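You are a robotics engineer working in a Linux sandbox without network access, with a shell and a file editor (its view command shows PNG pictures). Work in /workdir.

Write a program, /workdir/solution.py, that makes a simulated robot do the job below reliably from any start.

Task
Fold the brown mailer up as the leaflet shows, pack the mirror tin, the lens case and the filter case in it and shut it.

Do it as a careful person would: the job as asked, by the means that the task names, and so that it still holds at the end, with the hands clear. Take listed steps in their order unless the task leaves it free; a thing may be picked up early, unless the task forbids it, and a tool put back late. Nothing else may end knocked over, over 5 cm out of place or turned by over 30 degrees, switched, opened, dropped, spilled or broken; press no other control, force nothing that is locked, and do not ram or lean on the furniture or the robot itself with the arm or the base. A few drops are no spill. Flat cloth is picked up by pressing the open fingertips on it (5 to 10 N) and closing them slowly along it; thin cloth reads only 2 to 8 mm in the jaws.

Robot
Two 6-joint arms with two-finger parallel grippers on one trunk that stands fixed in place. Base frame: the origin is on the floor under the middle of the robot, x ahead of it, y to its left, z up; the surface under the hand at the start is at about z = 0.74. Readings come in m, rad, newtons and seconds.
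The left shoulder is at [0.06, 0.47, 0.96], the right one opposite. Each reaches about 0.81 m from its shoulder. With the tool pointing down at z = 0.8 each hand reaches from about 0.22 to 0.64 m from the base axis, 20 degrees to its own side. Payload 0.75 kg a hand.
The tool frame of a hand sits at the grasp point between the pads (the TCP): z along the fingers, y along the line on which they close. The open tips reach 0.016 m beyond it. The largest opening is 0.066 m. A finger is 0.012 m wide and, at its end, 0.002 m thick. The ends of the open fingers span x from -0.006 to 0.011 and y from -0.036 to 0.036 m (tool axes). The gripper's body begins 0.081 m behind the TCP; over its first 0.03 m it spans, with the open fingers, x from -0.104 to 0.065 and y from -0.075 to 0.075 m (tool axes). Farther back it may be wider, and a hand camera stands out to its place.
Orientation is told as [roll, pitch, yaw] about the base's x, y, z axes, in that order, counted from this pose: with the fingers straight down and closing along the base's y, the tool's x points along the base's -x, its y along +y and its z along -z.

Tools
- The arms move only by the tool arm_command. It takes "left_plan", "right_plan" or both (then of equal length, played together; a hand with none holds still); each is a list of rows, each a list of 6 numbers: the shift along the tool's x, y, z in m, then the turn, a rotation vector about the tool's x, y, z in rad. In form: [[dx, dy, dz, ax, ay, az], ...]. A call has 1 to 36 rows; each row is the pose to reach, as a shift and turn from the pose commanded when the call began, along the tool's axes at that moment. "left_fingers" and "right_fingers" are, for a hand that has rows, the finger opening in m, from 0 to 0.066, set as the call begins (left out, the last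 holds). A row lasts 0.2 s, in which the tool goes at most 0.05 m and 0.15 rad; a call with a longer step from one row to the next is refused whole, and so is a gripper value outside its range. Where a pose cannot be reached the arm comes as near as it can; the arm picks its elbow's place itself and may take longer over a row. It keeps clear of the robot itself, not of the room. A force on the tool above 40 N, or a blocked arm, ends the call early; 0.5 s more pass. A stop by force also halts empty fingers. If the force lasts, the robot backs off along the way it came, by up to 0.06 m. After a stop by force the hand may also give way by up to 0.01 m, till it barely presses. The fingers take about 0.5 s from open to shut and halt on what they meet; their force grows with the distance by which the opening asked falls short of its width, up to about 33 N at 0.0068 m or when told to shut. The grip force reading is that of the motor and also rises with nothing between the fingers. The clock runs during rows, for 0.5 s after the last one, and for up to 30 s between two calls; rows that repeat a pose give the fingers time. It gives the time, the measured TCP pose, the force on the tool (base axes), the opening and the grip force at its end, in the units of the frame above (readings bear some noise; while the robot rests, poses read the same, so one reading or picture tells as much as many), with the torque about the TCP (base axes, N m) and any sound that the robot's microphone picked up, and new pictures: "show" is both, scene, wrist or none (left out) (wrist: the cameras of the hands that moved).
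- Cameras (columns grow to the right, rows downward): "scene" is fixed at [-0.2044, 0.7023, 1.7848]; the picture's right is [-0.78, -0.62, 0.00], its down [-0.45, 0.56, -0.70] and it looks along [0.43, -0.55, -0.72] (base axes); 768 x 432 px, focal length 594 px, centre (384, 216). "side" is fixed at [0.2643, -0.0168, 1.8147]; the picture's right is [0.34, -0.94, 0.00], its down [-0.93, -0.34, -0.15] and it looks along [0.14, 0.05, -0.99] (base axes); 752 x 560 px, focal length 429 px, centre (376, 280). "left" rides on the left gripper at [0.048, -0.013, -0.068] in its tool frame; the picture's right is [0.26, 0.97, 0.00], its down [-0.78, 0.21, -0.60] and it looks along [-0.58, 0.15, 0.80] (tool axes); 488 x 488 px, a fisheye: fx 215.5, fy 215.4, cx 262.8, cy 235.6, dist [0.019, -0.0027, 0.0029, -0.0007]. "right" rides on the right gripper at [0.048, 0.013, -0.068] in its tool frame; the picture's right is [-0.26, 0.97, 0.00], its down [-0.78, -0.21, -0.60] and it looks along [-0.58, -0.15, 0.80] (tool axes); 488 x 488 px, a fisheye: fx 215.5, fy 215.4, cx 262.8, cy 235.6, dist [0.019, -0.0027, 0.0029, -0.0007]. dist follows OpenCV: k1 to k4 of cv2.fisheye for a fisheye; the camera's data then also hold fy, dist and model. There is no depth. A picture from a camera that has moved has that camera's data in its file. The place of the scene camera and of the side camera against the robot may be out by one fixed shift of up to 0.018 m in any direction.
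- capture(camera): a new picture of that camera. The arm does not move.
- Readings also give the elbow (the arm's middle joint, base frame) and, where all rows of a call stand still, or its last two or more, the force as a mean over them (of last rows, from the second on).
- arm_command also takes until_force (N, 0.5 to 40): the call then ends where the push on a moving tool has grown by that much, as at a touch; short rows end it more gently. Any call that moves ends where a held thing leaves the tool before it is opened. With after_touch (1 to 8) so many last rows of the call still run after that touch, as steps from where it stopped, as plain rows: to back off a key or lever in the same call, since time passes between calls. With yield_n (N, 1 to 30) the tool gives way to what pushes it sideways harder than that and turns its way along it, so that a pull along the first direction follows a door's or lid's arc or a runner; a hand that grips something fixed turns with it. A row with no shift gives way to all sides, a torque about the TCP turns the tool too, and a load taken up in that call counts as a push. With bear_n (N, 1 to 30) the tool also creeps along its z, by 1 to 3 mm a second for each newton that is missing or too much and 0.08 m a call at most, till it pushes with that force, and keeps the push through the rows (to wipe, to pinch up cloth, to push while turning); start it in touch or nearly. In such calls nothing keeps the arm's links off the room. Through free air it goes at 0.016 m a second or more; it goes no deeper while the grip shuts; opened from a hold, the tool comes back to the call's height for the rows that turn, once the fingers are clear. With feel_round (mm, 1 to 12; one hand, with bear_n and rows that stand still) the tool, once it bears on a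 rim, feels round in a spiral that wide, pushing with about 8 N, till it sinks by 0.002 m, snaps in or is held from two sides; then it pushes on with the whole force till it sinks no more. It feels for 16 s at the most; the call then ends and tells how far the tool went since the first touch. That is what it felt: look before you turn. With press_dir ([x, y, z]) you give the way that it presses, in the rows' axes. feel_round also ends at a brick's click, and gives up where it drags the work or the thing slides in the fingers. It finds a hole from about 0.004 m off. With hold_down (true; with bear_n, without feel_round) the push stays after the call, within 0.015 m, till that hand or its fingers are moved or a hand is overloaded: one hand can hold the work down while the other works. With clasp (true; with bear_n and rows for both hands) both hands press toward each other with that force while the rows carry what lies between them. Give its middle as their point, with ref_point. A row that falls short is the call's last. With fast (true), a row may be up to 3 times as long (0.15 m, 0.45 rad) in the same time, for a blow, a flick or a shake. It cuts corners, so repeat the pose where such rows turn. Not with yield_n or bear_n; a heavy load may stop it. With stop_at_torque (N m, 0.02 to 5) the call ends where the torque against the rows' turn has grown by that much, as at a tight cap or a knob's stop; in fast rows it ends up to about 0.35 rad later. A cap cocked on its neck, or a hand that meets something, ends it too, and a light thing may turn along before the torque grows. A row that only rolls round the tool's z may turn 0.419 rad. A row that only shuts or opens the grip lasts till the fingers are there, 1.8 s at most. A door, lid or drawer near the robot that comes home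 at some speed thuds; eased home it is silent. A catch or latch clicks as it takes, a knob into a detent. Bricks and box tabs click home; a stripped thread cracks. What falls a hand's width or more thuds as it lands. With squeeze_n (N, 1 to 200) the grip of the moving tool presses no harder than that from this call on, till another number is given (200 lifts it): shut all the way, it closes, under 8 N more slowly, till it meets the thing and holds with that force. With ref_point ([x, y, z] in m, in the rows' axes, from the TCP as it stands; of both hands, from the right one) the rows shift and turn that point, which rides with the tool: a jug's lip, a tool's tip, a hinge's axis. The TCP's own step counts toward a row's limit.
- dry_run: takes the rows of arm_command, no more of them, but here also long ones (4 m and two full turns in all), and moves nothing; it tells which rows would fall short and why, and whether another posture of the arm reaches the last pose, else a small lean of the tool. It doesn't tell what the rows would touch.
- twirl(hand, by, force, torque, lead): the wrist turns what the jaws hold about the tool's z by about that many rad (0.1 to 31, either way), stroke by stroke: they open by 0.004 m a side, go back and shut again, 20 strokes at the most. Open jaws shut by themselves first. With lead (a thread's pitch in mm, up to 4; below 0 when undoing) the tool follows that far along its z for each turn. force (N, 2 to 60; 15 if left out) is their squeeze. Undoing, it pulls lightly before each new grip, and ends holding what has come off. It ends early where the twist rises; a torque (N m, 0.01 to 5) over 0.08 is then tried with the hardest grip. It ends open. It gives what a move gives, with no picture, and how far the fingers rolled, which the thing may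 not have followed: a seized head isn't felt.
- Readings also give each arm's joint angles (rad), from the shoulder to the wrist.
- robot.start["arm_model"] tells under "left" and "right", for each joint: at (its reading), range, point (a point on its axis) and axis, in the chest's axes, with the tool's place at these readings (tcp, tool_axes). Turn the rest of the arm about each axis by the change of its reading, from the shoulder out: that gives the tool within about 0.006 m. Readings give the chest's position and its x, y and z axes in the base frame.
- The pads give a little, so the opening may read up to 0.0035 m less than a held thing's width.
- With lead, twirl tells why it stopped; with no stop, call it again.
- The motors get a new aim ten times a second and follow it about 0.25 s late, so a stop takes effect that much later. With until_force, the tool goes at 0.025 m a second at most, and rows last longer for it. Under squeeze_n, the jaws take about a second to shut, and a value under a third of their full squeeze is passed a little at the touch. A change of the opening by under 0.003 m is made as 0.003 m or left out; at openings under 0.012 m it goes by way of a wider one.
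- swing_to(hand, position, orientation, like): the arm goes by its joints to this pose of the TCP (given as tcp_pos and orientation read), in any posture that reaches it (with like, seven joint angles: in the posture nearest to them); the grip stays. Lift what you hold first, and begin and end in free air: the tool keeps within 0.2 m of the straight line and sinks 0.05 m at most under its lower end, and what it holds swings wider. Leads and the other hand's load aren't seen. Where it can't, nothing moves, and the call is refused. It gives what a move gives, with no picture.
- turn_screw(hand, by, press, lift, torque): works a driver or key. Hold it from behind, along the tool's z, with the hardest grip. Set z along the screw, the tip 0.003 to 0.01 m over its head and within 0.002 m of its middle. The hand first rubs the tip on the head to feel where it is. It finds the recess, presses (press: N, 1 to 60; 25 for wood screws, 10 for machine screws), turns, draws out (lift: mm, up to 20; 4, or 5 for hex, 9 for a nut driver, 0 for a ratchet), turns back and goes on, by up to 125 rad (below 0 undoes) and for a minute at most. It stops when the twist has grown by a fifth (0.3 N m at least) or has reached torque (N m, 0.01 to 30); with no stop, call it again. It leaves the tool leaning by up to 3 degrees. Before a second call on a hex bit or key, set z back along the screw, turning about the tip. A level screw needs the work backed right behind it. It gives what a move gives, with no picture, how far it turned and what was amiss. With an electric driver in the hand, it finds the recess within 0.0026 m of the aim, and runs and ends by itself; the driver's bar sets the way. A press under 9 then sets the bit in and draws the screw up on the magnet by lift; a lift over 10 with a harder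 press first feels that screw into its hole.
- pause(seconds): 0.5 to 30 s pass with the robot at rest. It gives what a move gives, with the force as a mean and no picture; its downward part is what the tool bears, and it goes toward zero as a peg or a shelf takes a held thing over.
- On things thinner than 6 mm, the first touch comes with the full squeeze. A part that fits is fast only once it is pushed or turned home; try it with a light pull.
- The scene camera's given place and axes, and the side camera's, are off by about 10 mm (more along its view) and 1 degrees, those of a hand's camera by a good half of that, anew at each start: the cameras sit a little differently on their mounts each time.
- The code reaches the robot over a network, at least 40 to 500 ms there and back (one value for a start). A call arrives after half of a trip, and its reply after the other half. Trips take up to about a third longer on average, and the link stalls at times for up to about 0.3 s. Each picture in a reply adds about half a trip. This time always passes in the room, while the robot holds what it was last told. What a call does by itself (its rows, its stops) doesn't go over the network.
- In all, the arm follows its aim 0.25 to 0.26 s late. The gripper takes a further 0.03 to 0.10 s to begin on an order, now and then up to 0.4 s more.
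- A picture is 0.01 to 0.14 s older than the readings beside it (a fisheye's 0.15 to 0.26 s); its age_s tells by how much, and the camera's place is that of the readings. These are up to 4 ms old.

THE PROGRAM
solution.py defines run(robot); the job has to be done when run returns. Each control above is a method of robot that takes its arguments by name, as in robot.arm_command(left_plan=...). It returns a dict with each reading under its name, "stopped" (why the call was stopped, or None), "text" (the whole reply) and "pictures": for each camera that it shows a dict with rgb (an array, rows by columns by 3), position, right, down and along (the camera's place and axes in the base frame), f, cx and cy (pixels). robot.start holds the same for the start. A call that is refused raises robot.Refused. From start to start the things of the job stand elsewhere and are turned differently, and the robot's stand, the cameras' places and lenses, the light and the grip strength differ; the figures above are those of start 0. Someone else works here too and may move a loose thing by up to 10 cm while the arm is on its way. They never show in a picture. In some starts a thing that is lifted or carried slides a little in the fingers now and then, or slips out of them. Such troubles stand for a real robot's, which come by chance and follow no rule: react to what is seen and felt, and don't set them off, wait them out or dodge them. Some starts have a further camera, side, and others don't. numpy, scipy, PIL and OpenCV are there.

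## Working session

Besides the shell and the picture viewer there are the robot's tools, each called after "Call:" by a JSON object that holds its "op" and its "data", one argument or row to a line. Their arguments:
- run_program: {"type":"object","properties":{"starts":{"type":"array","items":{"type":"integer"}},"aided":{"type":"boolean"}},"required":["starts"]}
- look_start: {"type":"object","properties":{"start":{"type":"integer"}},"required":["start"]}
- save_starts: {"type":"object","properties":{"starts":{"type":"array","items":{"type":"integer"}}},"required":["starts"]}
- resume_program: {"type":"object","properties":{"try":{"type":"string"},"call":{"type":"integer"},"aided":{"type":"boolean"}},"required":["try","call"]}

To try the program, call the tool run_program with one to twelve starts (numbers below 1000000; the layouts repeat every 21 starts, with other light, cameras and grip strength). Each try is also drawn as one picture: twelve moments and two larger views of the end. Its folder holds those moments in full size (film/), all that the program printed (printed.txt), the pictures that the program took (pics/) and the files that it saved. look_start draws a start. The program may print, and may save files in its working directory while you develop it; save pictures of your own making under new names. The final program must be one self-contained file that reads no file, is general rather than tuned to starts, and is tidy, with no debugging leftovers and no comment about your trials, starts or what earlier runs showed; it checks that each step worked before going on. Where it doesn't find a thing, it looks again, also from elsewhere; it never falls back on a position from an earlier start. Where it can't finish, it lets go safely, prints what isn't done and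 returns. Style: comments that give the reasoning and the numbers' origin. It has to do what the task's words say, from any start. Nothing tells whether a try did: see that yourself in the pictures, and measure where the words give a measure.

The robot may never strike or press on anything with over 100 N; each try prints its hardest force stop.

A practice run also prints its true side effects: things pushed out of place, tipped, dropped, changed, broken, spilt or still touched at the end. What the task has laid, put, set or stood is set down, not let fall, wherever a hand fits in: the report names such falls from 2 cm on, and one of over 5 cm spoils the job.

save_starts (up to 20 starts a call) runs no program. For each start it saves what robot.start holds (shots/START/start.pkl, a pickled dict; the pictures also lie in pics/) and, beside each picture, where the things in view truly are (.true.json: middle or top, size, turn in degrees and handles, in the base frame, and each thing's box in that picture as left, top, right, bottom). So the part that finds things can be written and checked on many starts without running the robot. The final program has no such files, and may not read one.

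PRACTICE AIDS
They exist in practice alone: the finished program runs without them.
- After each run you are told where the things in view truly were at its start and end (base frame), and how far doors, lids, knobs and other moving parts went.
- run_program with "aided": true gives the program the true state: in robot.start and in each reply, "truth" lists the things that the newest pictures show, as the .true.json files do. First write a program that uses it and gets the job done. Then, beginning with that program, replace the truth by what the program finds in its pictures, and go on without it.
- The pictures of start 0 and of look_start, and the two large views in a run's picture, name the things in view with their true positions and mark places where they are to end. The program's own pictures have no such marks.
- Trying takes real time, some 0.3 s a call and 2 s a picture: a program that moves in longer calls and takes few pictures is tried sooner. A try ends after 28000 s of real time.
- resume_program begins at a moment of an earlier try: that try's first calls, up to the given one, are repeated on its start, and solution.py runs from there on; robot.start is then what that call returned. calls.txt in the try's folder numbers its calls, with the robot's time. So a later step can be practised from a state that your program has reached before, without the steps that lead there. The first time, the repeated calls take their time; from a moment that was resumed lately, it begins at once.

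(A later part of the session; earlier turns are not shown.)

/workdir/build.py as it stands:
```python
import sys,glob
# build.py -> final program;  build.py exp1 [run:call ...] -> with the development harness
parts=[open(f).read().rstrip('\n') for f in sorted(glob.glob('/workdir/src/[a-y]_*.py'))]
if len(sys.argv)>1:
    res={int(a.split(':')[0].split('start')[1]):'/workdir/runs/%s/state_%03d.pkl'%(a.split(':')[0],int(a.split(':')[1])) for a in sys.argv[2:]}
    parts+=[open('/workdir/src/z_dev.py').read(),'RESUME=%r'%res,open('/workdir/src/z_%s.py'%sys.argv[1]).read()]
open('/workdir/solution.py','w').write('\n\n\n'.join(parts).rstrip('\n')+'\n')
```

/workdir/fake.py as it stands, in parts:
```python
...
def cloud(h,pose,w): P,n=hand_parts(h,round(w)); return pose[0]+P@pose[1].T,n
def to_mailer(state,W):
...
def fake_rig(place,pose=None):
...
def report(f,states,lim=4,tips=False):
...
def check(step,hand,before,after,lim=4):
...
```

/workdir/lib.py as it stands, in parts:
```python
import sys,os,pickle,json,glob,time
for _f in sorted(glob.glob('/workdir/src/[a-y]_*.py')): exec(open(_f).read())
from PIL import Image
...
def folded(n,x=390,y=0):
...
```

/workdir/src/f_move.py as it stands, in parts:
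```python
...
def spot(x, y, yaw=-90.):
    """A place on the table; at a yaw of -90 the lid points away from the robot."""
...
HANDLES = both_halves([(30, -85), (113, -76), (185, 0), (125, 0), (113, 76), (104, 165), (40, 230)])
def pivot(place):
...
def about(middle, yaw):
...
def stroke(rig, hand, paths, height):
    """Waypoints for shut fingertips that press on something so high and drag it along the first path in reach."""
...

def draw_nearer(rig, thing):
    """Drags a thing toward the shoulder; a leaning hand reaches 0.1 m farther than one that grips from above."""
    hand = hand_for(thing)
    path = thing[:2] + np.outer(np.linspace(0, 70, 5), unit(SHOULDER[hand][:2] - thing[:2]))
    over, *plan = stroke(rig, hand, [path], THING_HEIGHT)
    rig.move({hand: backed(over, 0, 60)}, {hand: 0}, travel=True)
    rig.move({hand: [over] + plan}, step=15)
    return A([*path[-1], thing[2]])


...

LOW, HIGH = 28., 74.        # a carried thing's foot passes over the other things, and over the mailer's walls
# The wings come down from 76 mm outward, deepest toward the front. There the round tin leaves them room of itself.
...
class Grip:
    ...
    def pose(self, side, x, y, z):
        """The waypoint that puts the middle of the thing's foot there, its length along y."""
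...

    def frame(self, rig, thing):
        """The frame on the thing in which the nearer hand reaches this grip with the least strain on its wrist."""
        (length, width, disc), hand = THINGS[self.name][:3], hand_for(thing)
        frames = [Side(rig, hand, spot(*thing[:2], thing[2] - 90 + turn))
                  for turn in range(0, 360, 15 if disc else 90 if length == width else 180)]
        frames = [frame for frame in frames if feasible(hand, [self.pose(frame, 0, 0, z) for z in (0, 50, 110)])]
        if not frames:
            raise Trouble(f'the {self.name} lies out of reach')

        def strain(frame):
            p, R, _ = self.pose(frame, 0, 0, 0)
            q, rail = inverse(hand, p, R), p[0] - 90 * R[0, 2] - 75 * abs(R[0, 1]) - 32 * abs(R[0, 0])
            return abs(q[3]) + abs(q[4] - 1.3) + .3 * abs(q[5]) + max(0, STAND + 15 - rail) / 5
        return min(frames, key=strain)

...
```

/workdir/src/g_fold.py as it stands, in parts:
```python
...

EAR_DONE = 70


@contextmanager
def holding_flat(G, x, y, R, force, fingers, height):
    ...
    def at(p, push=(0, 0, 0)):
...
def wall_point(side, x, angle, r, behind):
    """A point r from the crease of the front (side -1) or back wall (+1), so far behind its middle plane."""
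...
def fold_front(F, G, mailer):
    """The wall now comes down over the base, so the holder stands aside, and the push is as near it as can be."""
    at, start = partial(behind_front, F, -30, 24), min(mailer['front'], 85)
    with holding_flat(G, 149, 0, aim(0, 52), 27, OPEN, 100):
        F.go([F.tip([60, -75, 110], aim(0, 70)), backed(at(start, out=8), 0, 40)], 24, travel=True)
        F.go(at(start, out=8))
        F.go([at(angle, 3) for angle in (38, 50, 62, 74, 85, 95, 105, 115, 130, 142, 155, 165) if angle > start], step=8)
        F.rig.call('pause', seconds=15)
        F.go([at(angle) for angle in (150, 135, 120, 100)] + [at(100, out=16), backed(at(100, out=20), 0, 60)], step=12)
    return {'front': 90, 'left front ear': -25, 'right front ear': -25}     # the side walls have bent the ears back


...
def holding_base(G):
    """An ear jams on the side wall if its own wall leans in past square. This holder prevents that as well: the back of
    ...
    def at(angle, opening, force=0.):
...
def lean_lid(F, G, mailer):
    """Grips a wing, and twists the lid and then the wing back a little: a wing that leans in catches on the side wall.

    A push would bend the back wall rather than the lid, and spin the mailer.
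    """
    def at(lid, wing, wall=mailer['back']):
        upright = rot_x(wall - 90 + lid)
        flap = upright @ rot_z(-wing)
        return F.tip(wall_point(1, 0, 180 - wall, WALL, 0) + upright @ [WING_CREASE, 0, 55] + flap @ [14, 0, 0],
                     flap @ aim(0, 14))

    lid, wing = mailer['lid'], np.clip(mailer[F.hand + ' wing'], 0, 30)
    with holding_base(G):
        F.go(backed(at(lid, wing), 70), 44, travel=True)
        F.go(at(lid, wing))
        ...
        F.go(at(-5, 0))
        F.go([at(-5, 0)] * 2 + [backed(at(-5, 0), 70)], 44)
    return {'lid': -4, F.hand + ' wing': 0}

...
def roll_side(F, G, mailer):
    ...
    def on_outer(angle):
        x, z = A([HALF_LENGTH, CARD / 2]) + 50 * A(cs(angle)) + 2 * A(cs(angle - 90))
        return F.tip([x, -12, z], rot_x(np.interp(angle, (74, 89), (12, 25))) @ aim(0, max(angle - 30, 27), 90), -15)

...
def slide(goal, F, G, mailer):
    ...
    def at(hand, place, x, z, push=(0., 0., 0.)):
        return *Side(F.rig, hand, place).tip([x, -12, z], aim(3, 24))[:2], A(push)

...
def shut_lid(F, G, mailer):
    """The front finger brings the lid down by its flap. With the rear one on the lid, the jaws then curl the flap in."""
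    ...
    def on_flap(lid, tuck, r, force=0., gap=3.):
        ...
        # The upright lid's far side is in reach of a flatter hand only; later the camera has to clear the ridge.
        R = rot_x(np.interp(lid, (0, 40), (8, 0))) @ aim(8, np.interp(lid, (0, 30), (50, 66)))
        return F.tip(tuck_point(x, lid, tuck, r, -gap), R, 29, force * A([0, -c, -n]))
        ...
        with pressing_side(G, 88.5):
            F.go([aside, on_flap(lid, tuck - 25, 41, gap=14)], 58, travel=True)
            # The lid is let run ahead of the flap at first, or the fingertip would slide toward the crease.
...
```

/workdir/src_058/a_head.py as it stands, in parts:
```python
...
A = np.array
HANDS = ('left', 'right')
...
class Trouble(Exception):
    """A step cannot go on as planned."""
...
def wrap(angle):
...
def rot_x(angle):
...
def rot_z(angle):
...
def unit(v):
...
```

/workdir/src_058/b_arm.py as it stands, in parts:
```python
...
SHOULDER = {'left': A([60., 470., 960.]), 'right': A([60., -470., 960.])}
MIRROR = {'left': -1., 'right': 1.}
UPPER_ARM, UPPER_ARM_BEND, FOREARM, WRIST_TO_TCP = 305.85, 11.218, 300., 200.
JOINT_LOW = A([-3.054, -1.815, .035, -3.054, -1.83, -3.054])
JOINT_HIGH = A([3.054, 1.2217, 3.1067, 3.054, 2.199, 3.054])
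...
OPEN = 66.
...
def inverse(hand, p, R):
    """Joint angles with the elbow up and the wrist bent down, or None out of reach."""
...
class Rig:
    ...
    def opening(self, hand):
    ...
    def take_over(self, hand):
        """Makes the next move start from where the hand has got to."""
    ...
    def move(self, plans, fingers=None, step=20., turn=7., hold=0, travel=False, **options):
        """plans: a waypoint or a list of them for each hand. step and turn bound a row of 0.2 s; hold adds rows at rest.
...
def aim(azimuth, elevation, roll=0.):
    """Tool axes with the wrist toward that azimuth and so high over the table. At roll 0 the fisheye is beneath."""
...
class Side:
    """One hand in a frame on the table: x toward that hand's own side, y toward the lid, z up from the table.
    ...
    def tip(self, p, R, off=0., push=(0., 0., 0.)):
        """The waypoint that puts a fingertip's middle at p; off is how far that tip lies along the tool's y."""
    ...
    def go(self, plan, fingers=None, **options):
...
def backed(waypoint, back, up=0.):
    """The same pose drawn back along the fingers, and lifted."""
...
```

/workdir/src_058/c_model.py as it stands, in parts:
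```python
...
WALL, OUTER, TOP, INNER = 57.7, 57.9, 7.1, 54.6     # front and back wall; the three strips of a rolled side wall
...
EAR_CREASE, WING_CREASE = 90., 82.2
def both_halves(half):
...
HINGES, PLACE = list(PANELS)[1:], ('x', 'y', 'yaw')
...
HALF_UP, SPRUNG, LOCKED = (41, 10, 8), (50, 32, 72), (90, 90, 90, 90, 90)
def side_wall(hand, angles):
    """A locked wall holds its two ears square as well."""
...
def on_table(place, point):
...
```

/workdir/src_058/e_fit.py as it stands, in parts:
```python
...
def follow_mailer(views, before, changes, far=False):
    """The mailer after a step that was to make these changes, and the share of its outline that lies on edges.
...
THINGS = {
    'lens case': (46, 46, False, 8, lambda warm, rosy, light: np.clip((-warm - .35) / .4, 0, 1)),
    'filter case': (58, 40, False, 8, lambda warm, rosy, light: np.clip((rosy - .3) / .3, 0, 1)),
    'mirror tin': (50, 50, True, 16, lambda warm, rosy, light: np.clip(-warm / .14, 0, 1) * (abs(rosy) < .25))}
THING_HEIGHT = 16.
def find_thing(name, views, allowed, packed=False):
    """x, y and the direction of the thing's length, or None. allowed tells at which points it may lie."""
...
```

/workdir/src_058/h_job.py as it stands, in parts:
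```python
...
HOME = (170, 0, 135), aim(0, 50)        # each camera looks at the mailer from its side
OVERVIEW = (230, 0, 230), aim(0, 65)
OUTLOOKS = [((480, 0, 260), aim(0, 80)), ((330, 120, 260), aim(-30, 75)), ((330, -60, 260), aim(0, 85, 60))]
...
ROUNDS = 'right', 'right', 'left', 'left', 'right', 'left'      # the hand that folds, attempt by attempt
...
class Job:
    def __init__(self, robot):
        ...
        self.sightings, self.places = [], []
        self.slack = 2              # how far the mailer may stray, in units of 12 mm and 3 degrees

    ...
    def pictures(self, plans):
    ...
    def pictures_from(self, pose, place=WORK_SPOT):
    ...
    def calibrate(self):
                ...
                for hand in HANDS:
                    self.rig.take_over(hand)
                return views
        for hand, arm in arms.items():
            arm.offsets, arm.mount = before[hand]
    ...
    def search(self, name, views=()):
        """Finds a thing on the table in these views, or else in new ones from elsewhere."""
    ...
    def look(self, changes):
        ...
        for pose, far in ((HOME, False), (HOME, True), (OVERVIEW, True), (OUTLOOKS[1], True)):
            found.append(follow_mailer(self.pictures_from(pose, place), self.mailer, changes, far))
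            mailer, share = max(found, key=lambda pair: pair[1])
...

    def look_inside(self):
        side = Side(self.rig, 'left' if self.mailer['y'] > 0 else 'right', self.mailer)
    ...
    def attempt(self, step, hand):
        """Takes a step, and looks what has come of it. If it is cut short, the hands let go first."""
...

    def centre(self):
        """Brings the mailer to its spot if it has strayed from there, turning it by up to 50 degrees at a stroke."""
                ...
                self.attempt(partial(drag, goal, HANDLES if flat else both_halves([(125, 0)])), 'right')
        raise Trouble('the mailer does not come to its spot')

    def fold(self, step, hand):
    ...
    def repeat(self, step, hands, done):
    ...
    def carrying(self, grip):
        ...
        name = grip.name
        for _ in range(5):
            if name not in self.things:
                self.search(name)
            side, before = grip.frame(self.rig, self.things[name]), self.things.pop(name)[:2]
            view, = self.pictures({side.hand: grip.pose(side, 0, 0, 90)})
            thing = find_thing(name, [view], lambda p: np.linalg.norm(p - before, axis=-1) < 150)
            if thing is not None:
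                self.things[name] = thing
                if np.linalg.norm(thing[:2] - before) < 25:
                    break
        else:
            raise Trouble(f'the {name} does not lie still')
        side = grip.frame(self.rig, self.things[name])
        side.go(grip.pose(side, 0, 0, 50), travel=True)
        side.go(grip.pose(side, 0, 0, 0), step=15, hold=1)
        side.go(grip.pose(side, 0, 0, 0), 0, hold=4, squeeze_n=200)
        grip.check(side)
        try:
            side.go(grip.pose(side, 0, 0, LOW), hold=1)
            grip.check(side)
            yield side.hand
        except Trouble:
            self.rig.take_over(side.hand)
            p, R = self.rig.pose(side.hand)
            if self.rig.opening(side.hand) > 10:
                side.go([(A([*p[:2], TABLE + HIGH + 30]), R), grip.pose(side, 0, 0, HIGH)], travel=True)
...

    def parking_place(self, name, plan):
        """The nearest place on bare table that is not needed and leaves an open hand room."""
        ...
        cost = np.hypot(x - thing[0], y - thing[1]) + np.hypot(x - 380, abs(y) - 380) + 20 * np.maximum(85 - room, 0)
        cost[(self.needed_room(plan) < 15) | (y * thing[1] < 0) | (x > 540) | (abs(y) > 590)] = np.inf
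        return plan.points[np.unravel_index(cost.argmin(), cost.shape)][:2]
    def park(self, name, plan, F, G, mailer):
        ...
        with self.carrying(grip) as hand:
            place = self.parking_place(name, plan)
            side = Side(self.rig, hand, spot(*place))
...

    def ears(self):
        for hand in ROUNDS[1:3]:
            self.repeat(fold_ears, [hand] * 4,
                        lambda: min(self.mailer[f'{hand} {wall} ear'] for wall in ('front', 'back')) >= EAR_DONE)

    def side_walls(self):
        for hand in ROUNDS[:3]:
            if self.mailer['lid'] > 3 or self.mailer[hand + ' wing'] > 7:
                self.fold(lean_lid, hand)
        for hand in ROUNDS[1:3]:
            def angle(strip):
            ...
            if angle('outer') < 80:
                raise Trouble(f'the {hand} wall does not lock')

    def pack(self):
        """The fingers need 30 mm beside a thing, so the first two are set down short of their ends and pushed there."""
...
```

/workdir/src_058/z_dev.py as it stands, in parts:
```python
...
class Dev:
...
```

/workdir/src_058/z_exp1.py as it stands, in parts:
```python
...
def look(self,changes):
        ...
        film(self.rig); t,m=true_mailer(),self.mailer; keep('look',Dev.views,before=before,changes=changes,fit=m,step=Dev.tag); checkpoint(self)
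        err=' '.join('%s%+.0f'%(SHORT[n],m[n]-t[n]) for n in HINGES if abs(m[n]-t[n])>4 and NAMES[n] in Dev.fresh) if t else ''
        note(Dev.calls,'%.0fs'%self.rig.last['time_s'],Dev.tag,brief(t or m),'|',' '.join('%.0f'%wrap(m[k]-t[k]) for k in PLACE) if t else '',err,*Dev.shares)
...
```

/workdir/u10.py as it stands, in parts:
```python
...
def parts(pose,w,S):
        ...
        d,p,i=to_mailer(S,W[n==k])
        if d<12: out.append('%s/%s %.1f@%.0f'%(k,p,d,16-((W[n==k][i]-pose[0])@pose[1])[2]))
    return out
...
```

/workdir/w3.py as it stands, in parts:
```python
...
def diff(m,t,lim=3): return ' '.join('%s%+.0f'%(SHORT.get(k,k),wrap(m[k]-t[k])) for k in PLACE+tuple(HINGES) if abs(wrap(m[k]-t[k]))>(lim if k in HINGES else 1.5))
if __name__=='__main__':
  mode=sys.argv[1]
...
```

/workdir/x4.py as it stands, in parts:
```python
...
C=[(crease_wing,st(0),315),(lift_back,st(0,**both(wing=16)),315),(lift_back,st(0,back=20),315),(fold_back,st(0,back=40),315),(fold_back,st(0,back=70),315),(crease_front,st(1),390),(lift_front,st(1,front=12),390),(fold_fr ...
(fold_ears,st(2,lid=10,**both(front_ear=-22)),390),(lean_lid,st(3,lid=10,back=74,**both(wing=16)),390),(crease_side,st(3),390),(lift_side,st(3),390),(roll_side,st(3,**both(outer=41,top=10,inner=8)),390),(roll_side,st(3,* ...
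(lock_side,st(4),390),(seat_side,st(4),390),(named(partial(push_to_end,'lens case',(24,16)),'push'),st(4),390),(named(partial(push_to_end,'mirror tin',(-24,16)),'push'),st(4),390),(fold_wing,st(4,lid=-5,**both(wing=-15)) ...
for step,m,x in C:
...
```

```bash
cd /workdir && cat > ed.py <<'E'
def sub(f,a,b,n=1):
    f='/workdir/src/'+f+'.py'; s=open(f).read(); assert s.count(a)==n,(f,a,s.count(a)); open(f,'w').write(s.replace(a,b))
def between(f,a,b,new):
    f='/workdir/src/'+f+'.py'; s=open(f).read(); i=s.index(a); j=s.index(b,i) if b else len(s); open(f,'w').write(s[:i]+new+s[j:])
E
python3 - <<'E'
from ed import *
between('f_move','def draw_nearer','LOW, HIGH','''def draw_nearer(rig, hand, thing):
    """Drags a thing toward the middle of a hand's range: leaning, this reaches 0.1 m farther than from above."""
    path = thing[:2] + np.outer(np.linspace(0, 70, 5), unit(A([380, -380 * MIRROR[hand]]) - thing[:2]))
    over, *plan = stroke(rig, hand, [path], THING_HEIGHT)
    rig.move({hand: backed(over, 0, 50)}, {hand: 0}, travel=True)
    rig.move({hand: [over] + plan}, step=15)
    return A([*path[-1], thing[2]])


''')
between('f_move','    def frame(self','        frames = [Side(rig, hand, spot(*thing','''    def frame(self, rig, hand, thing):
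        """The frame on the thing in which the hand reaches this grip with the least strain on its wrist, or None."""
        length, width, disc = THINGS[self.name][:3]
''')
sub('f_move','''        if not frames:
            raise Trouble(f'the {self.name} lies out of reach')
''','')
sub('f_move','return min(frames, key=strain)','return min(frames, key=strain, default=None)')
h='h_job'
between(h,'        for _ in range(5):\n            if name not in self.things:\n                self.search(name)\n            side, before','        side.go(grip.pose(side, 0, 0, 50)','''        if name not in self.things:
            self.search(name)
        hand = 'left' if self.things[name][1] > 0 else 'right'
        for _ in range(7):
            before = self.things.pop(name)
            side = grip.frame(self.rig, hand, before)
            if side is None:
                self.things[name] = draw_nearer(self.rig, hand, before)
                continue
            view, = self.pictures({hand: grip.pose(side, 0, 0, 90)})
            thing = find_thing(name, [view], lambda p: np.linalg.norm(p - before[:2], axis=-1) < 150)
            if thing is None:
                self.search(name)
                continue
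            self.things[name], side = thing, grip.frame(self.rig, hand, thing)
            if side and np.linalg.norm(thing[:2] - before[:2]) < 25:
                break
        else:
            raise Trouble(f'the {name} cannot be got at')
''')
sub(h,'yield side.hand','yield hand')
sub(h,'''self.rig.take_over(side.hand)
            p, R = self.rig.pose(side.hand)
            if self.rig.opening(side.hand) > 10:''','''self.rig.take_over(hand)
            p, R = self.rig.pose(hand)
            if self.rig.opening(hand) > 10:''')
sub(h,'def parking_place(self, name, plan):','def parking_place(self, name, hand, plan):')
sub(h,'(y * thing[1] < 0)','(y * MIRROR[hand] > 0)')
sub(h,'self.parking_place(name, plan)','self.parking_place(name, hand, plan)')
sub(h,'''OVERVIEW = (230''','''PROFILE = (118, -100, 70), aim(-80, 70)         # and along a side wall, which shows its strips and the back ear
OVERVIEW = (230''')
sub(h,'''        self.slack = 2 ''','''        self.profiles = False       # whether each look takes in the side walls' profiles as well
        self.slack = 2 ''')
between(h,'            found.append(follow_mailer','    def look_inside','''            views = self.pictures_from(pose, place)
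            found.append((*follow_mailer(views, self.mailer, changes, far), views))
            mailer, share, views = max(found, key=lambda fit: fit[1])
            if share > .8:
                break
        if share < .65:
            raise Trouble('the mailer is not to be seen')
        if self.profiles and self.astray(mailer) < 2.5:
            place = {key: mailer[key] for key in PLACE}
            closer, share = follow_mailer(views + self.profile_pictures(place), dict(self.mailer, **place),
                                          dict(changes, **place))
            mailer = closer if share > .65 else mailer
        self.mailer = mailer

    def profile_pictures(self, place):
        sides, over = [Side(self.rig, hand, place) for hand in HANDS], ((150, -100, 135), aim(-55, 70))
        views = self.pictures({side.hand: [side.tip(*over), side.tip(*PROFILE)] for side in sides})
        self.rig.move({side.hand: [side.tip(*over), side.tip(*HOME)] for side in sides}, travel=True)
        return views

''')
between(h,'    def centre(self)','        raise Trouble(\'the mailer does not come','''    def astray(self, mailer):
        """How far the mailer is off its spot, in units of 12 mm and 3 degrees."""
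        return max(np.linalg.norm(pivot(self.spot) - pivot(mailer)) / 12, abs(wrap(self.spot['yaw'] - mailer['yaw'])) / 3)

    def centre(self):
        """Brings the mailer to its spot if it has strayed from there, turning it by up to 50 degrees at a stroke."""
        for slack in (self.slack, *[1] * 10, 2):
            mailer = self.mailer
            if self.astray(mailer) < slack:
                return
            away, turn = np.linalg.norm(pivot(self.spot) - pivot(mailer)), wrap(self.spot['yaw'] - mailer['yaw'])
            turn = 0 if away > 50 and abs(turn) > 20 else turn / np.ceil(abs(turn) / 50 + 1e-6)
            goal, walls = about(pivot(self.spot), mailer['yaw'] + turn), [mailer[hand + ' outer'] for hand in HANDS]
            if min(walls) >= 80:
                step = partial(slide, goal)
            elif max(walls) > 8 and mailer['front'] > 60:
                step = partial(carry, goal)
            else:
                flat = max(mailer[name] for name in HINGES) < 6
                step = partial(drag, goal, HANDLES if flat else both_halves([(125, 0)]))
            self.attempt(step, 'right' if turn < 0 else 'left')
''')
sub(h,"# how far the mailer may stray, in units of 12 mm and 3 degrees","# how far astray the mailer may lie for the next step")
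between(h,'    def ears(self)','        for hand in ROUNDS[1:3]:\n            def angle','''    def ears(self):
        self.profiles = True
        for hand, wall in product(ROUNDS[1:3], ('front', 'back')):
            self.repeat(partial(fold_ear, wall), [hand] * 4, lambda: self.mailer[f'{hand} {wall} ear'] > 70)

    def side_walls(self):
        for hand in ROUNDS[:4]:
            if self.mailer['lid'] > 3 or self.mailer[hand + ' wing'] > 7:
                self.fold(lean_lid, hand)
''')
sub(h,'''                raise Trouble(f'the {hand} wall does not lock')
''','''                raise Trouble(f'the {hand} wall does not lock')
        self.profiles = False
''')
sub('g_fold','EAR_DONE = 70\n\n\n','\n')
sub('z_exp1',"err=' '.join","Dev.shares=[s for s in Dev.shares if s<.93]; err=' '.join")
E
cat > x6.py <<'E'
exec(open('fake.py').read())
def st(n,**k): return dict(folded(n),**{a.replace('_',' '):v for a,v in k.items()})
def named(f,n): f.__name__=n; return f
def both(**k): return {f'{h}_{a}':v for h in HANDS for a,v in k.items()}
e=st(2,back=75,lid=13,front=84,right_wing=16,**both(front_ear=-27))
check(named(partial(fold_ear,'front'),'fe'),'right',e,dict(e,**{'right front ear':94}),3)
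check(named(partial(fold_ear,'back'),'be'),'right',dict(e,**{'right front ear':94}),dict(e,**{'right front ear':94,'right back ear':94}),3)
check(lean_lid,'right',st(3,back=77,lid=12,right_wing=16),st(3,back=77,lid=-36,right_wing=16),3)
s=dict(st(3,back=80,lid=-4),**side_wall('right',SPRUNG))
check(roll_side,'right',s,dict(st(3,back=90,lid=-4),**side_wall('right',(91,32,72))),3)
check(named(partial(slide,spot(390,0)),'slide'),'right',dict(st(4),x=380,y=20,yaw=-70),st(4),3)
check(shut_lid,'left',st(5,lid=-5),st(5,lid=45,tuck=116),3)
f,rig=fake_rig(spot(390,0)); j=Job(f); j.rig=rig; j.pictures=lambda plans: rig.move(plans,travel=True); j.profile_pictures(spot(390,0)); print('profile',f.t)
report(f,[dict(st(3,**both(front_ear=-27)),**side_wall('right',HALF_UP)),dict(st(3),**side_wall('right',(60,10,10)))],25)
E
python3 x6.py
```

```text
fe right 24s
  holding_flat 15 l0 -1 f-/front@25|l1 -1 f-/front@25|ltable -1 f+
  swing_flap 160 r0 -1 f-/right front ear@11|r1 -1 f-/right front ear@14
  swing_flap 162 r0 -1 f+/right front ear@18|r1 -1 f-/right front ear@18
  swing_flap 162 r0 -1 f+/right front ear@28|r1 -1 f-/right front ear@18
  swing_flap 162 r0 -1 f+/right front ear@46|r1 -1 f-/right front ear@39
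  swing_flap 163 r0 -1 f+/right front ear@32|r1 -1 f+/front@14
  swing_flap 165 r1 -1 f-/right front ear@14|r0 -1 f+/right front ear@7
  holding_flat 17 l0 -1 f-/front@66|l1 -1 f-/front@66
be right 24s
  holding_flat 15 l0 -1 f-/front@25|l1 -1 f-/front@25|ltable -1 f+
  swing_flap 160 r0 -1 f+/right back ear@0|r1 -1 f+/right back ear@7
  swing_flap 162 r0 -1 f-/back@-0|r1 -1 f+/right back ear@7
  swing_flap 162 r0 -1 f-/back@-0|r1 -1 f-/back@-0
  swing_flap 162 r0 -1 f-/right back ear@46|r1 -1 f+/right back ear@21
  swing_flap 163 r0 -1 f-/back@21|r1 -1 f-/back@21
  swing_flap 165 r1 -1 f+/right back ear@7
  holding_flat 17 l0 -1 f-/front@66|l1 -1 f-/front@66
lean_lid right 26s
  holding_flat 15 l0 -1 f-/front@25|l1 -1 f-/front@25|ltable -1 f+
  lean_lid 260 r0 -1 f-/right wing@7
  lean_lid 262 r0 -1 f+/right wing@18|r1 2 f-/right wing@35
  lean_lid 263 r0 -1 f-/right wing@0|r1 1 f-/right wing@35
  lean_lid 264 r0 -1 f+/right wing@7
  lean_lid 265 r1 1 f-/right wing@25
  holding_flat 17 l0 -1 f-/front@61|l1 -1 f-/front@61
roll_side right 48s
  holding_ear 231 l1 -1 fish/left wing@93
  holding_ear 232 l0 -1 f-/left back ear@7|l1 -1 f-/left back ear@4
  holding_ear 233 l0 -1 f+/left back ear@14|l1 -1 f+/left back ear@4
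  roll_side 321 r0 -1 f+/right inner@-0
  roll_side 322 r0 -1 f-/right outer@-0|r1 0 f-/right outer@-0|rsing 2 
  roll_side 323 rsing 9 |r0 -1 f-/right inner@18|r1 -1 f+/right inner@11
  roll_side 327 r0 -1 f-/right inner@21|r1 -1 f+/right inner@18
  roll_side 327 r0 -1 f-/right inner@39|r1 -1 f+/right inner@25
  roll_side 327 r0 -1 f-/right inner@46|r1 -1 f+/right inner@51
  roll_side 328 r0 -1 f-/right front ear@0|r1 -1 f-/right outer@42
  holding_ear 235 l0 -1 f-/left back ear@7|l1 -1 f-/left back ear@7
  roll_side 329 r0 -1 f-/right inner@46|r1 -1 f+/right inner@51
  click_home 344 r0 -1 f-/right inner@46|r1 -1 f+/right inner@18
  click_home 345 r0 -1 f-/right inner@21|r1 -1 f+/right inner@14
  click_home 347 r0 -1 f-/right inner@25|r1 -1 f-/right outer@11
  click_home 347 r0 -1 f+/right front ear@7|r1 -1 f-/right outer@14
  click_home 347 r0 -1 f+/right front ear@4|r1 -1 f-/right outer@11
  click_home 351 r0 -1 f-/right inner@0|r1 -1 f+/right inner@18
  click_home 352 r0 -1 f-/right inner@-0|r1 -1 f+/right inner@18
slide right 10s
  slide 380 r1 0 f-/right wing@32
  slide 381 r1 -1 f+/right inner@4|llim 6 |l0 -1 f+/left wing@46|r0 -1 f+/right top@4|l1 -1 f-/left outer@-0
shut_lid left 28s
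  pressing_side 363 r0 0 f+/right top@0|r1 0 f+/right top@0
  shut_lid 460 l0 -1 f+/tuck@56|l1 2 f+/lid@0
  shut_lid 465 l0 -1 f+/tuck@90|l1 -1 f+/lid@7
  shut_lid 465 l0 -1 f+/tuck@97|l1 -1 f+/lid@4
  shut_lid 466 l0 -1 rail/tuck@97|l1 -1 f+/lid@32
  shut_lid 467 l0 1 rail/tuck@129|l1 -1 f+/lid@35
  pressing_side 365 r0 1 f+/right top@-0|r1 1 f+/right top@-0
  shut_lid 470 l0 -1 rail/tuck@129|l1 -1 f+/lid@32
  shut_lid 471 l0 -1 rail/tuck@121|l1 -1 f+/lid@21
  check 71 l0 -1 f+/tuck@56
profile 7.6
```

```bash
cd /workdir && python3 - <<'E'
from ed import *
sub('g_fold',"return *Side(F.rig, hand, place).tip([x, -12, z], aim(3, 24))[:2], A(push)","return *Side(F.rig, hand, spot(*on_table(place, (x * MIRROR[hand], -12)))).tip([0, 0, z], aim(3, 24))[:2], A(push)")
sub('g_fold',"rot_x(np.interp(angle, (74, 89), (12, 25))) @ aim(0, max(angle - 30, 27), 90), -15)","aim(4, max(angle - 30, 27), 90), -15)")
E
sed -i "s/(fold_ears,st(2,lid=10,\*\*both(front_ear=-22)),390)/(named(partial(fold_ear,'front'),'fe'),st(2,lid=10),390),(named(partial(fold_ear,'back'),'be'),st(2,back=74),390),(named(partial(slide,spot(390,0)),'slide'),st(4),390)/; s/(shut_lid,st(5,lid=-5),390)/(shut_lid,st(5,lid=-8),390),(shut_lid,st(5,lid=48,tuck=55),390)/" x4.py
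python3 x4.py fe be slide lean_lid roll_side shut_lid fold_tuck
cat > x6.py <<'E'
exec(open('fake.py').read())
def st(n,**k): return dict(folded(n),**{a.replace('_',' '):v for a,v in k.items()})
def parts(hand,pose,w,S,lim=10):
    W,n=cloud(hand,pose,w); n=A(n); out=[]
    for k in sorted(set(n)):
        for name,sel in (('tip',True),('up',False)):
            back=16-((W-pose[0])@pose[1])[:,2]; m=(n==k)&((back<8)==sel)
            if m.any():
                d,p,i=to_mailer(S,W[m])
                if d<lim: out.append('%s/%s %.1f@%.0f'%(k,p,d,back[m][i]))
    return out
if __name__=='__main__':
  for m in (st(5,lid=-5),):
    f,rig=fake_rig(m); rec=[]; mv=rig.move
    rig.move=lambda plans,fingers=None,**k:(rec.append((plans,fingers)),mv(plans,fingers,**k))
    shut_lid(Side(rig,'left',m),Side(rig,'right',m),m)
    L=[(p['left'] if isinstance(p['left'],list) else [p['left']],fi) for p,fi in rec if 'left' in p]; l0,t0=m['lid'],m['tuck']
    states=[[(l0,t0)]*2,[(l0+(44-l0)*u+8*np.sin(np.pi*u),t0+(92-t0)*u) for u in np.linspace(0,1,7)],[(45,102)],[(45,116)],[(a,116) for a in (52,57,62,67)],[(69,104)],[(76,98),(82,92),(88,90),(92,88)]]
    for (P,fi),S in zip(L,states):
        if fi: w=fi['left']
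        for p,(l,t) in zip(P,S): print('%.0f %.0f w%.0f'%(l,t,w),parts('left',p,w,st(5,lid=l,tuck=t)))
E
python3 x6.py
```

```text
fe spare reach 90 wrist 22 limit 17 []
be spare reach 62 wrist 22 limit 7 []
slide spare reach 90 wrist 48 limit 21 []
lean_lid spare reach 35 wrist 22 limit 2 []
roll_side spare reach 64 wrist 12 limit 19 []
roll_side spare reach 64 wrist 27 limit 19 []
fold_tuck spare reach 90 wrist 45 limit 17 []
shut_lid spare reach 12 wrist 16 limit 17 [(24, 0, -6), (0, -24, -6), (17, -17, -6)]
shut_lid spare reach 43 wrist 16 limit 17 []
shut_lid spare reach 64 wrist 38 limit 21 []
-5 50 w58 []
-5 50 w58 []
-5 50 w58 ['f-/tuck -1.3@-0', 'f-/tuck -0.2@11']
7 57 w58 ['f-/tuck -1.2@-0', 'f-/tuck 2.6@11']
18 64 w58 ['f-/tuck -1.2@0', 'f-/tuck 5.9@11']
28 71 w58 ['f-/tuck -0.6@0', 'f-/tuck 8.0@11']
35 78 w58 ['f+/lid 8.3@-0', 'f-/tuck -0.6@-0', 'f-/tuck 7.6@11']
40 85 w58 ['f+/lid 3.7@0', 'f-/tuck -0.5@0', 'f-/tuck 6.8@11']
44 92 w58 ['f+/lid 0.8@-0', 'f+/lid 8.3@11', 'f-/tuck -0.3@-0', 'f-/tuck 5.9@11']
45 102 w56 ['f+/lid -0.3@0', 'f+/lid 6.6@11', 'f-/tuck 0.0@-0', 'f-/tuck 5.6@11']
45 116 w48 ['f+/lid -0.3@-0', 'f+/lid 6.1@11', 'f-/tuck 0.1@0', 'f-/tuck 4.6@11', 'fish/tuck 9.8@78']
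52 116 w48 ['f+/lid -0.3@-0', 'f+/lid 6.1@11', 'f-/tuck 0.1@0', 'f-/tuck 4.6@11', 'fish/tuck 9.8@78']
57 116 w48 ['f+/lid -0.3@0', 'f+/lid 6.1@11', 'f-/tuck 0.1@0', 'f-/tuck 4.6@11', 'fish/tuck 9.8@78']
62 116 w48 ['f+/lid -0.3@0', 'f+/lid 6.1@11', 'f-/tuck 0.1@0', 'f-/tuck 4.6@11', 'fish/tuck 9.8@78']
67 116 w48 ['f+/lid -0.3@-0', 'f+/lid 6.1@11', 'f-/tuck 0.1@0', 'f-/tuck 4.6@11', 'fish/tuck 9.8@78']
69 104 w64 ['f+/lid -0.2@-0', 'f+/lid 7.9@11', 'f-/front 9.4@-0']
76 98 w64 ['f+/lid -0.4@-0', 'f+/lid 8.4@11']
82 92 w64 ['f+/lid -0.5@-0', 'f+/lid 8.4@11']
88 90 w64 ['f+/lid -0.5@-0', 'f+/lid 8.3@11']
92 88 w64 ['f+/lid -0.6@-0', 'f+/lid 8.1@11']
```

```bash
cd /workdir && python3 - <<'E'
from ed import *
between('g_fold',"    def at(lid, wing, wall=mailer['back']):","    return {'lid': -4",'''    def at(lid, wing=0., wall=mailer['back']):
        upright = rot_x(wall - 90 + lid)
        flap = upright @ rot_z(-wing)
        return F.tip(wall_point(1, 0, 180 - wall, WALL, 0) + upright @ [WING_CREASE, 0, 55] + flap @ [14, 0, 0],
                     flap @ aim(3, 14))

    lid = mailer['lid']
    with holding_base(G):
        F.go(backed(at(lid), 70), OPEN, travel=True)
        F.go(at(lid))
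        F.go(at(lid), 0, hold=5, squeeze_n=200)
        if lid > 0:
            F.go(at(-36, 0, mailer['back'] + 5), step=8, turn=4, hold=5)
        F.go([at(-5), at(-5, -17)], step=8, turn=5, hold=5)
        F.go(at(-5))
        F.go([at(-5)] * 3 + [backed(at(-5), 70)], 44)
''')
sub('g_fold',"R = rot_x(np.interp(lid, (0, 40), (8, 0))) @ aim(8, np.interp(lid, (0, 30), (50, 66)))","R = aim(4, np.interp(lid, (0, 30), (40, 66)))")
sub('g_fold',"on_flap(lid, tuck - 25, 41, gap=14)","on_flap(lid, tuck - 20, 41, gap=14)")
E
python3 x4.py lean_lid shut_lid; python3 x6.py | head -9; python3 - <<'E'
exec(open('fake.py').read())
m=dict(folded(5),lid=-5); check(shut_lid,'left',m,m,-5)
m=dict(folded(3),back=76,lid=13); check(lean_lid,'right',m,m,-5)
E
```

```text
lean_lid spare reach 36 wrist 22 limit 2 []
shut_lid spare reach 4 wrist 16 limit 9 []
shut_lid spare reach 50 wrist 16 limit 17 []
shut_lid spare reach 64 wrist 38 limit 21 []
-5 50 w58 []
-5 50 w58 []
-5 50 w58 ['f-/tuck -1.2@-0', 'f-/tuck -1.4@11', 'fish/tuck 10.0@78']
7 57 w58 ['f-/tuck -1.4@-0', 'f-/tuck 1.5@11']
18 64 w58 ['f-/tuck -1.5@-0', 'f-/tuck 5.5@11']
28 71 w58 ['f-/tuck -0.7@-0', 'f-/tuck 7.9@11']
35 78 w58 ['f+/lid 7.7@-0', 'f-/tuck -0.5@-0', 'f-/tuck 7.9@11']
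40 85 w58 ['f+/lid 3.8@-0', 'f-/tuck -0.3@-0', 'f-/tuck 7.2@11']
44 92 w58 ['f+/lid 0.9@-0', 'f+/lid 8.0@11', 'f-/tuck -0.1@-0', 'f-/tuck 6.4@11']
shut_lid left 28s
lean_lid right 25s
```

```bash
cd /workdir && python3 - <<'E'
exec(open('fake.py').read())
for step,m in ((lean_lid,dict(folded(3),back=74,lid=10)),(lean_lid,dict(folded(3),back=85,lid=14)),(shut_lid,dict(folded(5),lid=-8))):
    worst={}
    for (dx,dy),dw in product([(24*c,24*s) for c,s in map(cs,range(0,360,45))],(-6,6)):
        M=dict(m,**about(pivot(spot(390,0))+[dx,dy],-90+dw)); f,rig=fake_rig(spot(390,0))
        step(Side(rig,'left',M),Side(rig,'right',M),M)
        for k,(name,line,H,rows,_) in enumerate(f.rec):
            if 'left' in H:
                Q=A([inverse('left',*r['left']) for r in rows]); mg=np.degrees(np.min([Q-JOINT_LOW,JOINT_HIGH-Q],0)); i,j=np.unravel_index(mg.argmin(),mg.shape)
                sp=[UPPER_ARM+FOREARM-np.linalg.norm(r['left'][0]-r['left'][1][:,2]*200-SHOULDER['left']) for r in rows]
                w=worst.setdefault((line),[99,None,999,0])
                if mg.min()<w[0]: w[:2]=round(mg.min()),(int(j),int(i),len(rows),dw,np.degrees(Q[i,3:]).round().tolist())
                if min(sp)<w[2]: w[2:]=round(min(sp)),int(np.argmin(sp))
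    for k,w in worst.items():
        if w[0]<12 or w[2]<30: print(step.__name__,k,w)
E
```

```text
lean_lid 263 [5, (1, 10, 16, -6, [84.0, 85.0, -77.0]), 54, 10]
lean_lid 264 [2, (1, 9, 15, -6, [80.0, 95.0, -100.0]), 36, 9]
lean_lid 265 [8, (1, 0, 3, -6, [82.0, 88.0, -103.0]), 58, 0]
lean_lid 259 [11, (5, 4, 5, 6, [105.0, 67.0, -164.0]), 160, 6]
lean_lid 260 [11, (5, 0, 4, 6, [107.0, 66.0, -164.0]), 146, 3]
lean_lid 263 [8, (1, 11, 17, -6, [83.0, 83.0, -87.0]), 60, 11]
lean_lid 264 [6, (1, 9, 15, -6, [77.0, 92.0, -110.0]), 44, 9]
lean_lid 265 [11, (1, 0, 3, -6, [79.0, 86.0, -114.0]), 66, 0]
shut_lid 459 [9, (1, 7, 8, -6, [45.0, 73.0, -67.0]), 4, 7]
shut_lid 461 [13, (1, 0, 23, -6, [46.0, 70.0, -70.0]), 9, 0]
```

```bash
cd /workdir && python3 build.py exp1 && python3 -c "import ast;ast.parse(open('solution.py').read())"
```

```text
(no output)
```

Call:
{"op": "run_program", "data": {
  "starts": [1,4,6,7,8,12,13,16,17,18,19,20],
  "aided": true
}}

```text
start 1: the program ran to its end; ended at 1993 s after 807 calls; force stops 0; side effects: none; picture: runs/059_start1/film.png
truly, at the start (base frame, m): brown mailer middle [0.326, 0.106, 0.741], turned -130.0 degrees; mirror tin middle [0.317, 0.327, 0.748], turned 178.0 degrees; brown mailer inside top [0.329, 0.103, 0.743], turned -130.0 degrees; lens case middle [0.363, 0.402, 0.748], turned -169.0 degrees; filter case middle [0.468, -0.187, 0.748], turned 139.0 degrees; brown mailer right back ear middle [0.315, -0.031, 0.741], turned to 0.0 degrees (shut 90.0, open 0.0); brown mailer right outer wall middle [0.247, 0.011, 0.741], turned to -0.0 degrees (shut 90.0, open 0.0); brown mailer right wall top middle [0.227, -0.013, 0.741], turned to -0.0 degrees (shut 90.0, open 0.0); brown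 mailer right inner wall middle [0.206, -0.037, 0.741], turned to -0.0 degrees (shut 90.0, open 0.0); brown mailer right lid wing middle [0.382, -0.076, 0.741], turned to 0.0 degrees (shut 90.0, open 0.0); brown mailer left inner wall middle [0.445, 0.249, 0.741], turned to -0.0 degrees (shut 90.0, open 0.0); brown mailer back wall middle [0.388, 0.054, 0.741], turned to -0.0 degrees (shut 90.0, open 0.0); brown mailer right front ear middle [0.193, 0.07, 0.741], turned to -0.0 degrees (shut 90.0, open 0.0); brown mailer left wall top middle [0.425, 0.224, 0.741], turned to -0.0 degrees (shut 90.0, open 0.0); brown mailer left front ear middle [0.337, 0.242, 0.741], turned to -0.0 degrees (shut 90.0, open 0.0); brown mailer lid middle [0.448, 0.003, 0.741], turned to -0.0 degrees (shut 90.0, open 0.0)
truly, at the end (base frame, m): brown mailer middle [0.379, 0.012, 0.741], turned -98.0 degrees; filter case middle [0.378, 0.015, 0.751], turned 172.0 degrees; brown mailer left lid wing middle [0.39, 0.091, 0.816], turned to 94.6 degrees (shut 90.0, open 0.0); brown mailer left wall top middle [0.392, 0.101, 0.799], turned to 93.8 degrees (shut 90.0, open 0.0); brown mailer right lid wing middle [0.367, -0.068, 0.816], turned to 94.4 degrees (shut 90.0, open 0.0); brown mailer right wall top middle [0.366, -0.078, 0.799], turned to 92.4 degrees (shut 90.0, open 0.0); brown mailer left outer wall middle [0.392, 0.104, 0.771], turned to 89.6 degrees (shut 90.0, open 0.0); brown mailer right outer wall middle [0.366, -0.081, 0.771], turned to 89.5 degrees (shut 90.0, open 0.0); brown mailer right inner wall middle [0.367, -0.074, 0.771], turned to 86.9 degrees (shut 90.0, open 0.0); brown mailer right front ear middle [0.338, -0.073, 0.769], turned to 89.5 degrees (shut 90.0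, open 0.0); brown mailer tuck flap middle [0.33, 0.019, 0.858], turned to 54.2 degrees (shut 90.0, open 0.0); brown mailer lid middle [0.392, 0.01, 0.832], turned to 49.0 degrees (shut 90.0, open 0.0); brown mailer front wall middle [0.328, 0.019, 0.77], turned to 90.5 degrees (shut 90.0, open 0.0); brown mailer back wall middle [0.43, 0.004, 0.771], turned to 90.6 degrees (shut 90.0, open 0.0); leaflet middle [0.751, 0.024, 0.873], turned -84.0 degrees; acetone dropper middle [0.265, -0.552, 0.785], turned -90.0 degrees
truly, parts that move: brown mailer right back ear turns from 90 (shut) to 0 (open) degrees: 0 at the start, -13 to 172 on the way, 89.4 at the end; brown mailer right outer wall turns from 90 (shut) to 0 (open) degrees: -0 at the start, -0 to 90.6 on the way, 89.5 at the end; brown mailer right wall top turns from 90 (shut) to 0 (open) degrees: -0 at the start, -0.1 to 99 on the way, 92.4 at the end; brown mailer right inner wall turns from 90 (shut) to 0 (open) degrees: -0 at the start, -0 to 108 on the way, 86.9 at the end; brown mailer right lid wing turns from 90 (shut) to 0 (open) degrees: 0 at the start, -19.5 to 172 on the way, 94.4 at the end; brown mailer left inner wall turns from 90 (shut) to 0 (open) degrees: -0 at the start, -0 to 108.9 on the way, 86.5 at the end; brown mailer back wall turns from 90 (shut) to 0 (open) degrees: -0 at the start, -0 to 91.3 on the way, 90.6 at the end; brown mailer right front ear turns from 90 (shut) to 0 (open) degrees: -0 at the start, -21.9 to 172 on the way, 89.5 at the end
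A step was broken off: the mirror tin is not in the fingers.
A step was broken off: the filter case is not in the fingers.
STOPPED the mailer does not come to its spot shutting the lid 807

start 4: the program ran to its end; ended at 1051 s after 434 calls; force stops 0; side effects: none; picture: runs/059_start4/film.png
truly, at the start (base frame, m): brown mailer middle [0.391, -0.054, 0.741], turned -32.0 degrees; mirror tin middle [0.255, 0.248, 0.748], turned -85.0 degrees; brown mailer inside top [0.393, -0.051, 0.743], turned -32.0 degrees; lens case middle [0.355, 0.378, 0.748], turned 31.0 degrees; filter case middle [0.333, -0.304, 0.748], turned -173.0 degrees; brown mailer front wall middle [0.348, -0.122, 0.741], turned to 0.0 degrees (shut 90.0, open 0.0); brown mailer left front ear middle [0.254, -0.061, 0.741], turned to -0.0 degrees (shut 90.0, open 0.0); brown mailer right front ear middle [0.444, -0.181, 0.741], turned to -0.0 degrees (shut 90.0, open 0.0); brown mailer left outer wall middle [0.288, 0.011, 0.741], turned to -0.0 degrees (shut 90.0, open 0.0); brown mailer right outer wall middle [0.495, -0.12, 0.741], turned to -0.0 degrees (shut 90.0, open 0.0); brown mailer left wall top middle [0.26, 0.028, 0.741], turned to -0.0 degrees (shut 90.0, open 0.0); brown mailer back wall middle [0.434, 0.014, 0.741], turned to -0.0 degrees (shut 90.0, open 0.0); brown mailer right wall top middle [0.522, -0.137, 0.741], turned to -0.0 degrees (shut 90.0, open 0.0); brown mailer left inner wall middle [0.234, 0.045, 0.741], turned to -0.0 degrees (shut 90.0, open 0.0); brown mailer left back ear middle [0.339, 0.073, 0.741], turned to 0.0 degrees (shut 90.0, open 0.0); brown mailer right back ear middle [0.529, -0.048, 0.741], turned to 0.0 degrees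 (shut 90.0, open 0.0)
truly, at the end (base frame, m): brown mailer middle [0.391, 0.001, 0.741], turned -90.0 degrees; mirror tin middle [0.473, 0.363, 0.748], turned 110.0 degrees; brown mailer inside top [0.395, 0.001, 0.743], turned -90.0 degrees; lens case middle [0.355, 0.378, 0.748], turned 31.0 degrees; filter case middle [0.377, -0.414, 0.748], turned -2.0 degrees; brown mailer right wall top middle [0.391, -0.128, 0.791], turned to 39.2 degrees (shut 90.0, open 0.0); brown mailer left lid wing middle [0.465, 0.104, 0.847], turned to 0.4 degrees (shut 90.0, open 0.0); brown mailer right inner wall middle [0.391, -0.101, 0.802], turned to 72.8 degrees (shut 90.0, open 0.0); brown mailer right lid wing middle [0.465, -0.102, 0.847], turned to -2.2 degrees (shut 90.0, open 0.0); brown mailer right outer wall middle [0.391, -0.11, 0.765], turned to 52.0 degrees (shut 90.0, open 0.0); brown mailer left inner wall middle [0.392, 0.187, 0.743], turned to 1.2 degrees (shut 90.0, open 0.0); brown mailer right front ear middle [0.36, -0.089, 0.77], turned to 88.5 degrees (shut 90.0, open 0.0); brown mailer left wall top middle [0.392, 0.156, 0.742], turned to 1.1 degrees (shut 90.0, open 0.0); brown mailer right back ear middle [0.423, -0.089, 0.772], turned to 88.6 degrees (shut 90.0, open 0.0); brown mailer left back ear middle [0.424, 0.091, 0.772], turned to 90.3 degrees (shut 90.0, open 0.0); brown mailer left front ear middle [0.361, 0.09, 0.77], turned to 94.0 degrees (shut 90.0, open 0.0)
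truly, parts that move: brown mailer front wall turns from 90 (shut) to 0 (open) degrees: 0 at the start, 0 to 154.9 on the way, 86.8 at the end; brown mailer left front ear turns from 90 (shut) to 0 (open) degrees: -0 at the start, -52.7 to 172 on the way, 94 at the end; brown mailer right front ear turns from 90 (shut) to 0 (open) degrees: -0 at the start, -52.7 to 172 on the way, 88.5 at the end; brown mailer left outer wall turns from 90 (shut) to 0 (open) degrees: -0 at the start, -0.2 to 0.6 on the way, 0.1 at the end; brown mailer right outer wall turns from 90 (shut) to 0 (open) degrees: -0 at the start, -0 to 90.5 on the way, 52 at the end; brown mailer left wall top turns from 90 (shut) to 0 (open) degrees: -0 at the start, -0.1 to 1.4 on the way, 1.1 at the end; brown mailer back wall turns from 90 (shut) to 0 (open) degrees: -0 at the start, -0 to 92 on the way, 87.5 at the end; brown mailer right wall top turns from 90 (shut) to 0 (open) degrees: -0 at the start, -0.2 to 70.7 on the way, 39.2 at the end
A step was broken off: the filter case is not in the fingers.
STOPPED the right wall does not lock the side walls 434

start 6: the program ran to its end; ended at 928 s after 446 calls; force stops 1, the hardest at 40 N; side effects: none; picture: runs/059_start6/film.png
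truly, at the start (base frame, m): brown mailer middle [0.312, 0.051, 0.741], turned -112.0 degrees; mirror tin middle [0.268, 0.269, 0.748], turned -87.0 degrees; brown mailer inside top [0.316, 0.049, 0.743], turned -112.0 degrees; lens case middle [0.328, 0.388, 0.748], turned 98.0 degrees; filter case middle [0.384, -0.217, 0.748], turned 38.0 degrees; brown mailer right outer wall middle [0.266, -0.063, 0.741], turned to -0.0 degrees (shut 90.0, open 0.0); brown mailer right wall top middle [0.254, -0.093, 0.741], turned to -0.0 degrees (shut 90.0, open 0.0); brown mailer right back ear middle [0.343, -0.083, 0.741], turned to 0.0 degrees (shut 90.0, open 0.0); brown mailer right front ear middle [0.196, -0.024, 0.741], turned to -0.0 degrees (shut 90.0, open 0.0); brown mailer right inner wall middle [0.242, -0.122, 0.741], turned to -0.0 degrees (shut 90.0, open 0.0); brown mailer back wall middle [0.387, 0.02, 0.741], turned to -0.0 degrees (shut 90.0, open 0.0); brown mailer front wall middle [0.238, 0.081, 0.741], turned to 0.0 degrees (shut 90.0, open 0.0); brown mailer right lid wing middle [0.421, -0.105, 0.741], turned to 0.0 degrees (shut 90.0, open 0.0); brown mailer left inner wall middle [0.383, 0.223, 0.741], turned to -0.0 degrees (shut 90.0, open 0.0); brown mailer lid middle [0.46, -0.01, 0.741], turned to -0.0 degrees (shut 90.0, open 0.0); brown mailer left wall top middle [0.371, 0.194, 0.741], turned to -0.0 degrees (shut 90.0, open 0.0)
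truly, at the end (base frame, m): brown mailer middle [0.41, 0.007, 0.741], turned -93.0 degrees; mirror tin middle [0.441, 0.358, 0.748], turned 125.0 degrees; brown mailer inside top [0.414, 0.007, 0.743], turned -93.0 degrees; lens case middle [0.328, 0.388, 0.748], turned 98.0 degrees; filter case middle [0.382, -0.381, 0.748], turned -180.0 degrees; brown mailer right wall top middle [0.404, -0.121, 0.791], turned to 40.5 degrees (shut 90.0, open 0.0); brown mailer right inner wall middle [0.405, -0.094, 0.803], turned to 69.6 degrees (shut 90.0, open 0.0); brown mailer left lid wing middle [0.498, 0.106, 0.844], turned to -0.6 degrees (shut 90.0, open 0.0); brown mailer right lid wing middle [0.489, -0.1, 0.844], turned to -2.2 degrees (shut 90.0, open 0.0); brown mailer right outer wall middle [0.404, -0.104, 0.765], turned to 52.0 degrees (shut 90.0, open 0.0); brown mailer right front ear middle [0.372, -0.082, 0.772], turned to 87.9 degrees (shut 90.0, open 0.0); brown mailer right back ear middle [0.44, -0.085, 0.773], turned to 87.0 degrees (shut 90.0, open 0.0); brown mailer left inner wall middle [0.419, 0.194, 0.743], turned to 1.2 degrees (shut 90.0, open 0.0); brown mailer left back ear middle [0.448, 0.096, 0.773], turned to 88.7 degrees (shut 90.0, open 0.0); brown mailer left front ear middle [0.38, 0.098, 0.772], turned to 92.8 degrees (shut 90.0, open 0.0); brown mailer left wall top middle [0.417, 0.162, 0.742], turned to 1.1 degrees (shut 90.0, open 0.0)
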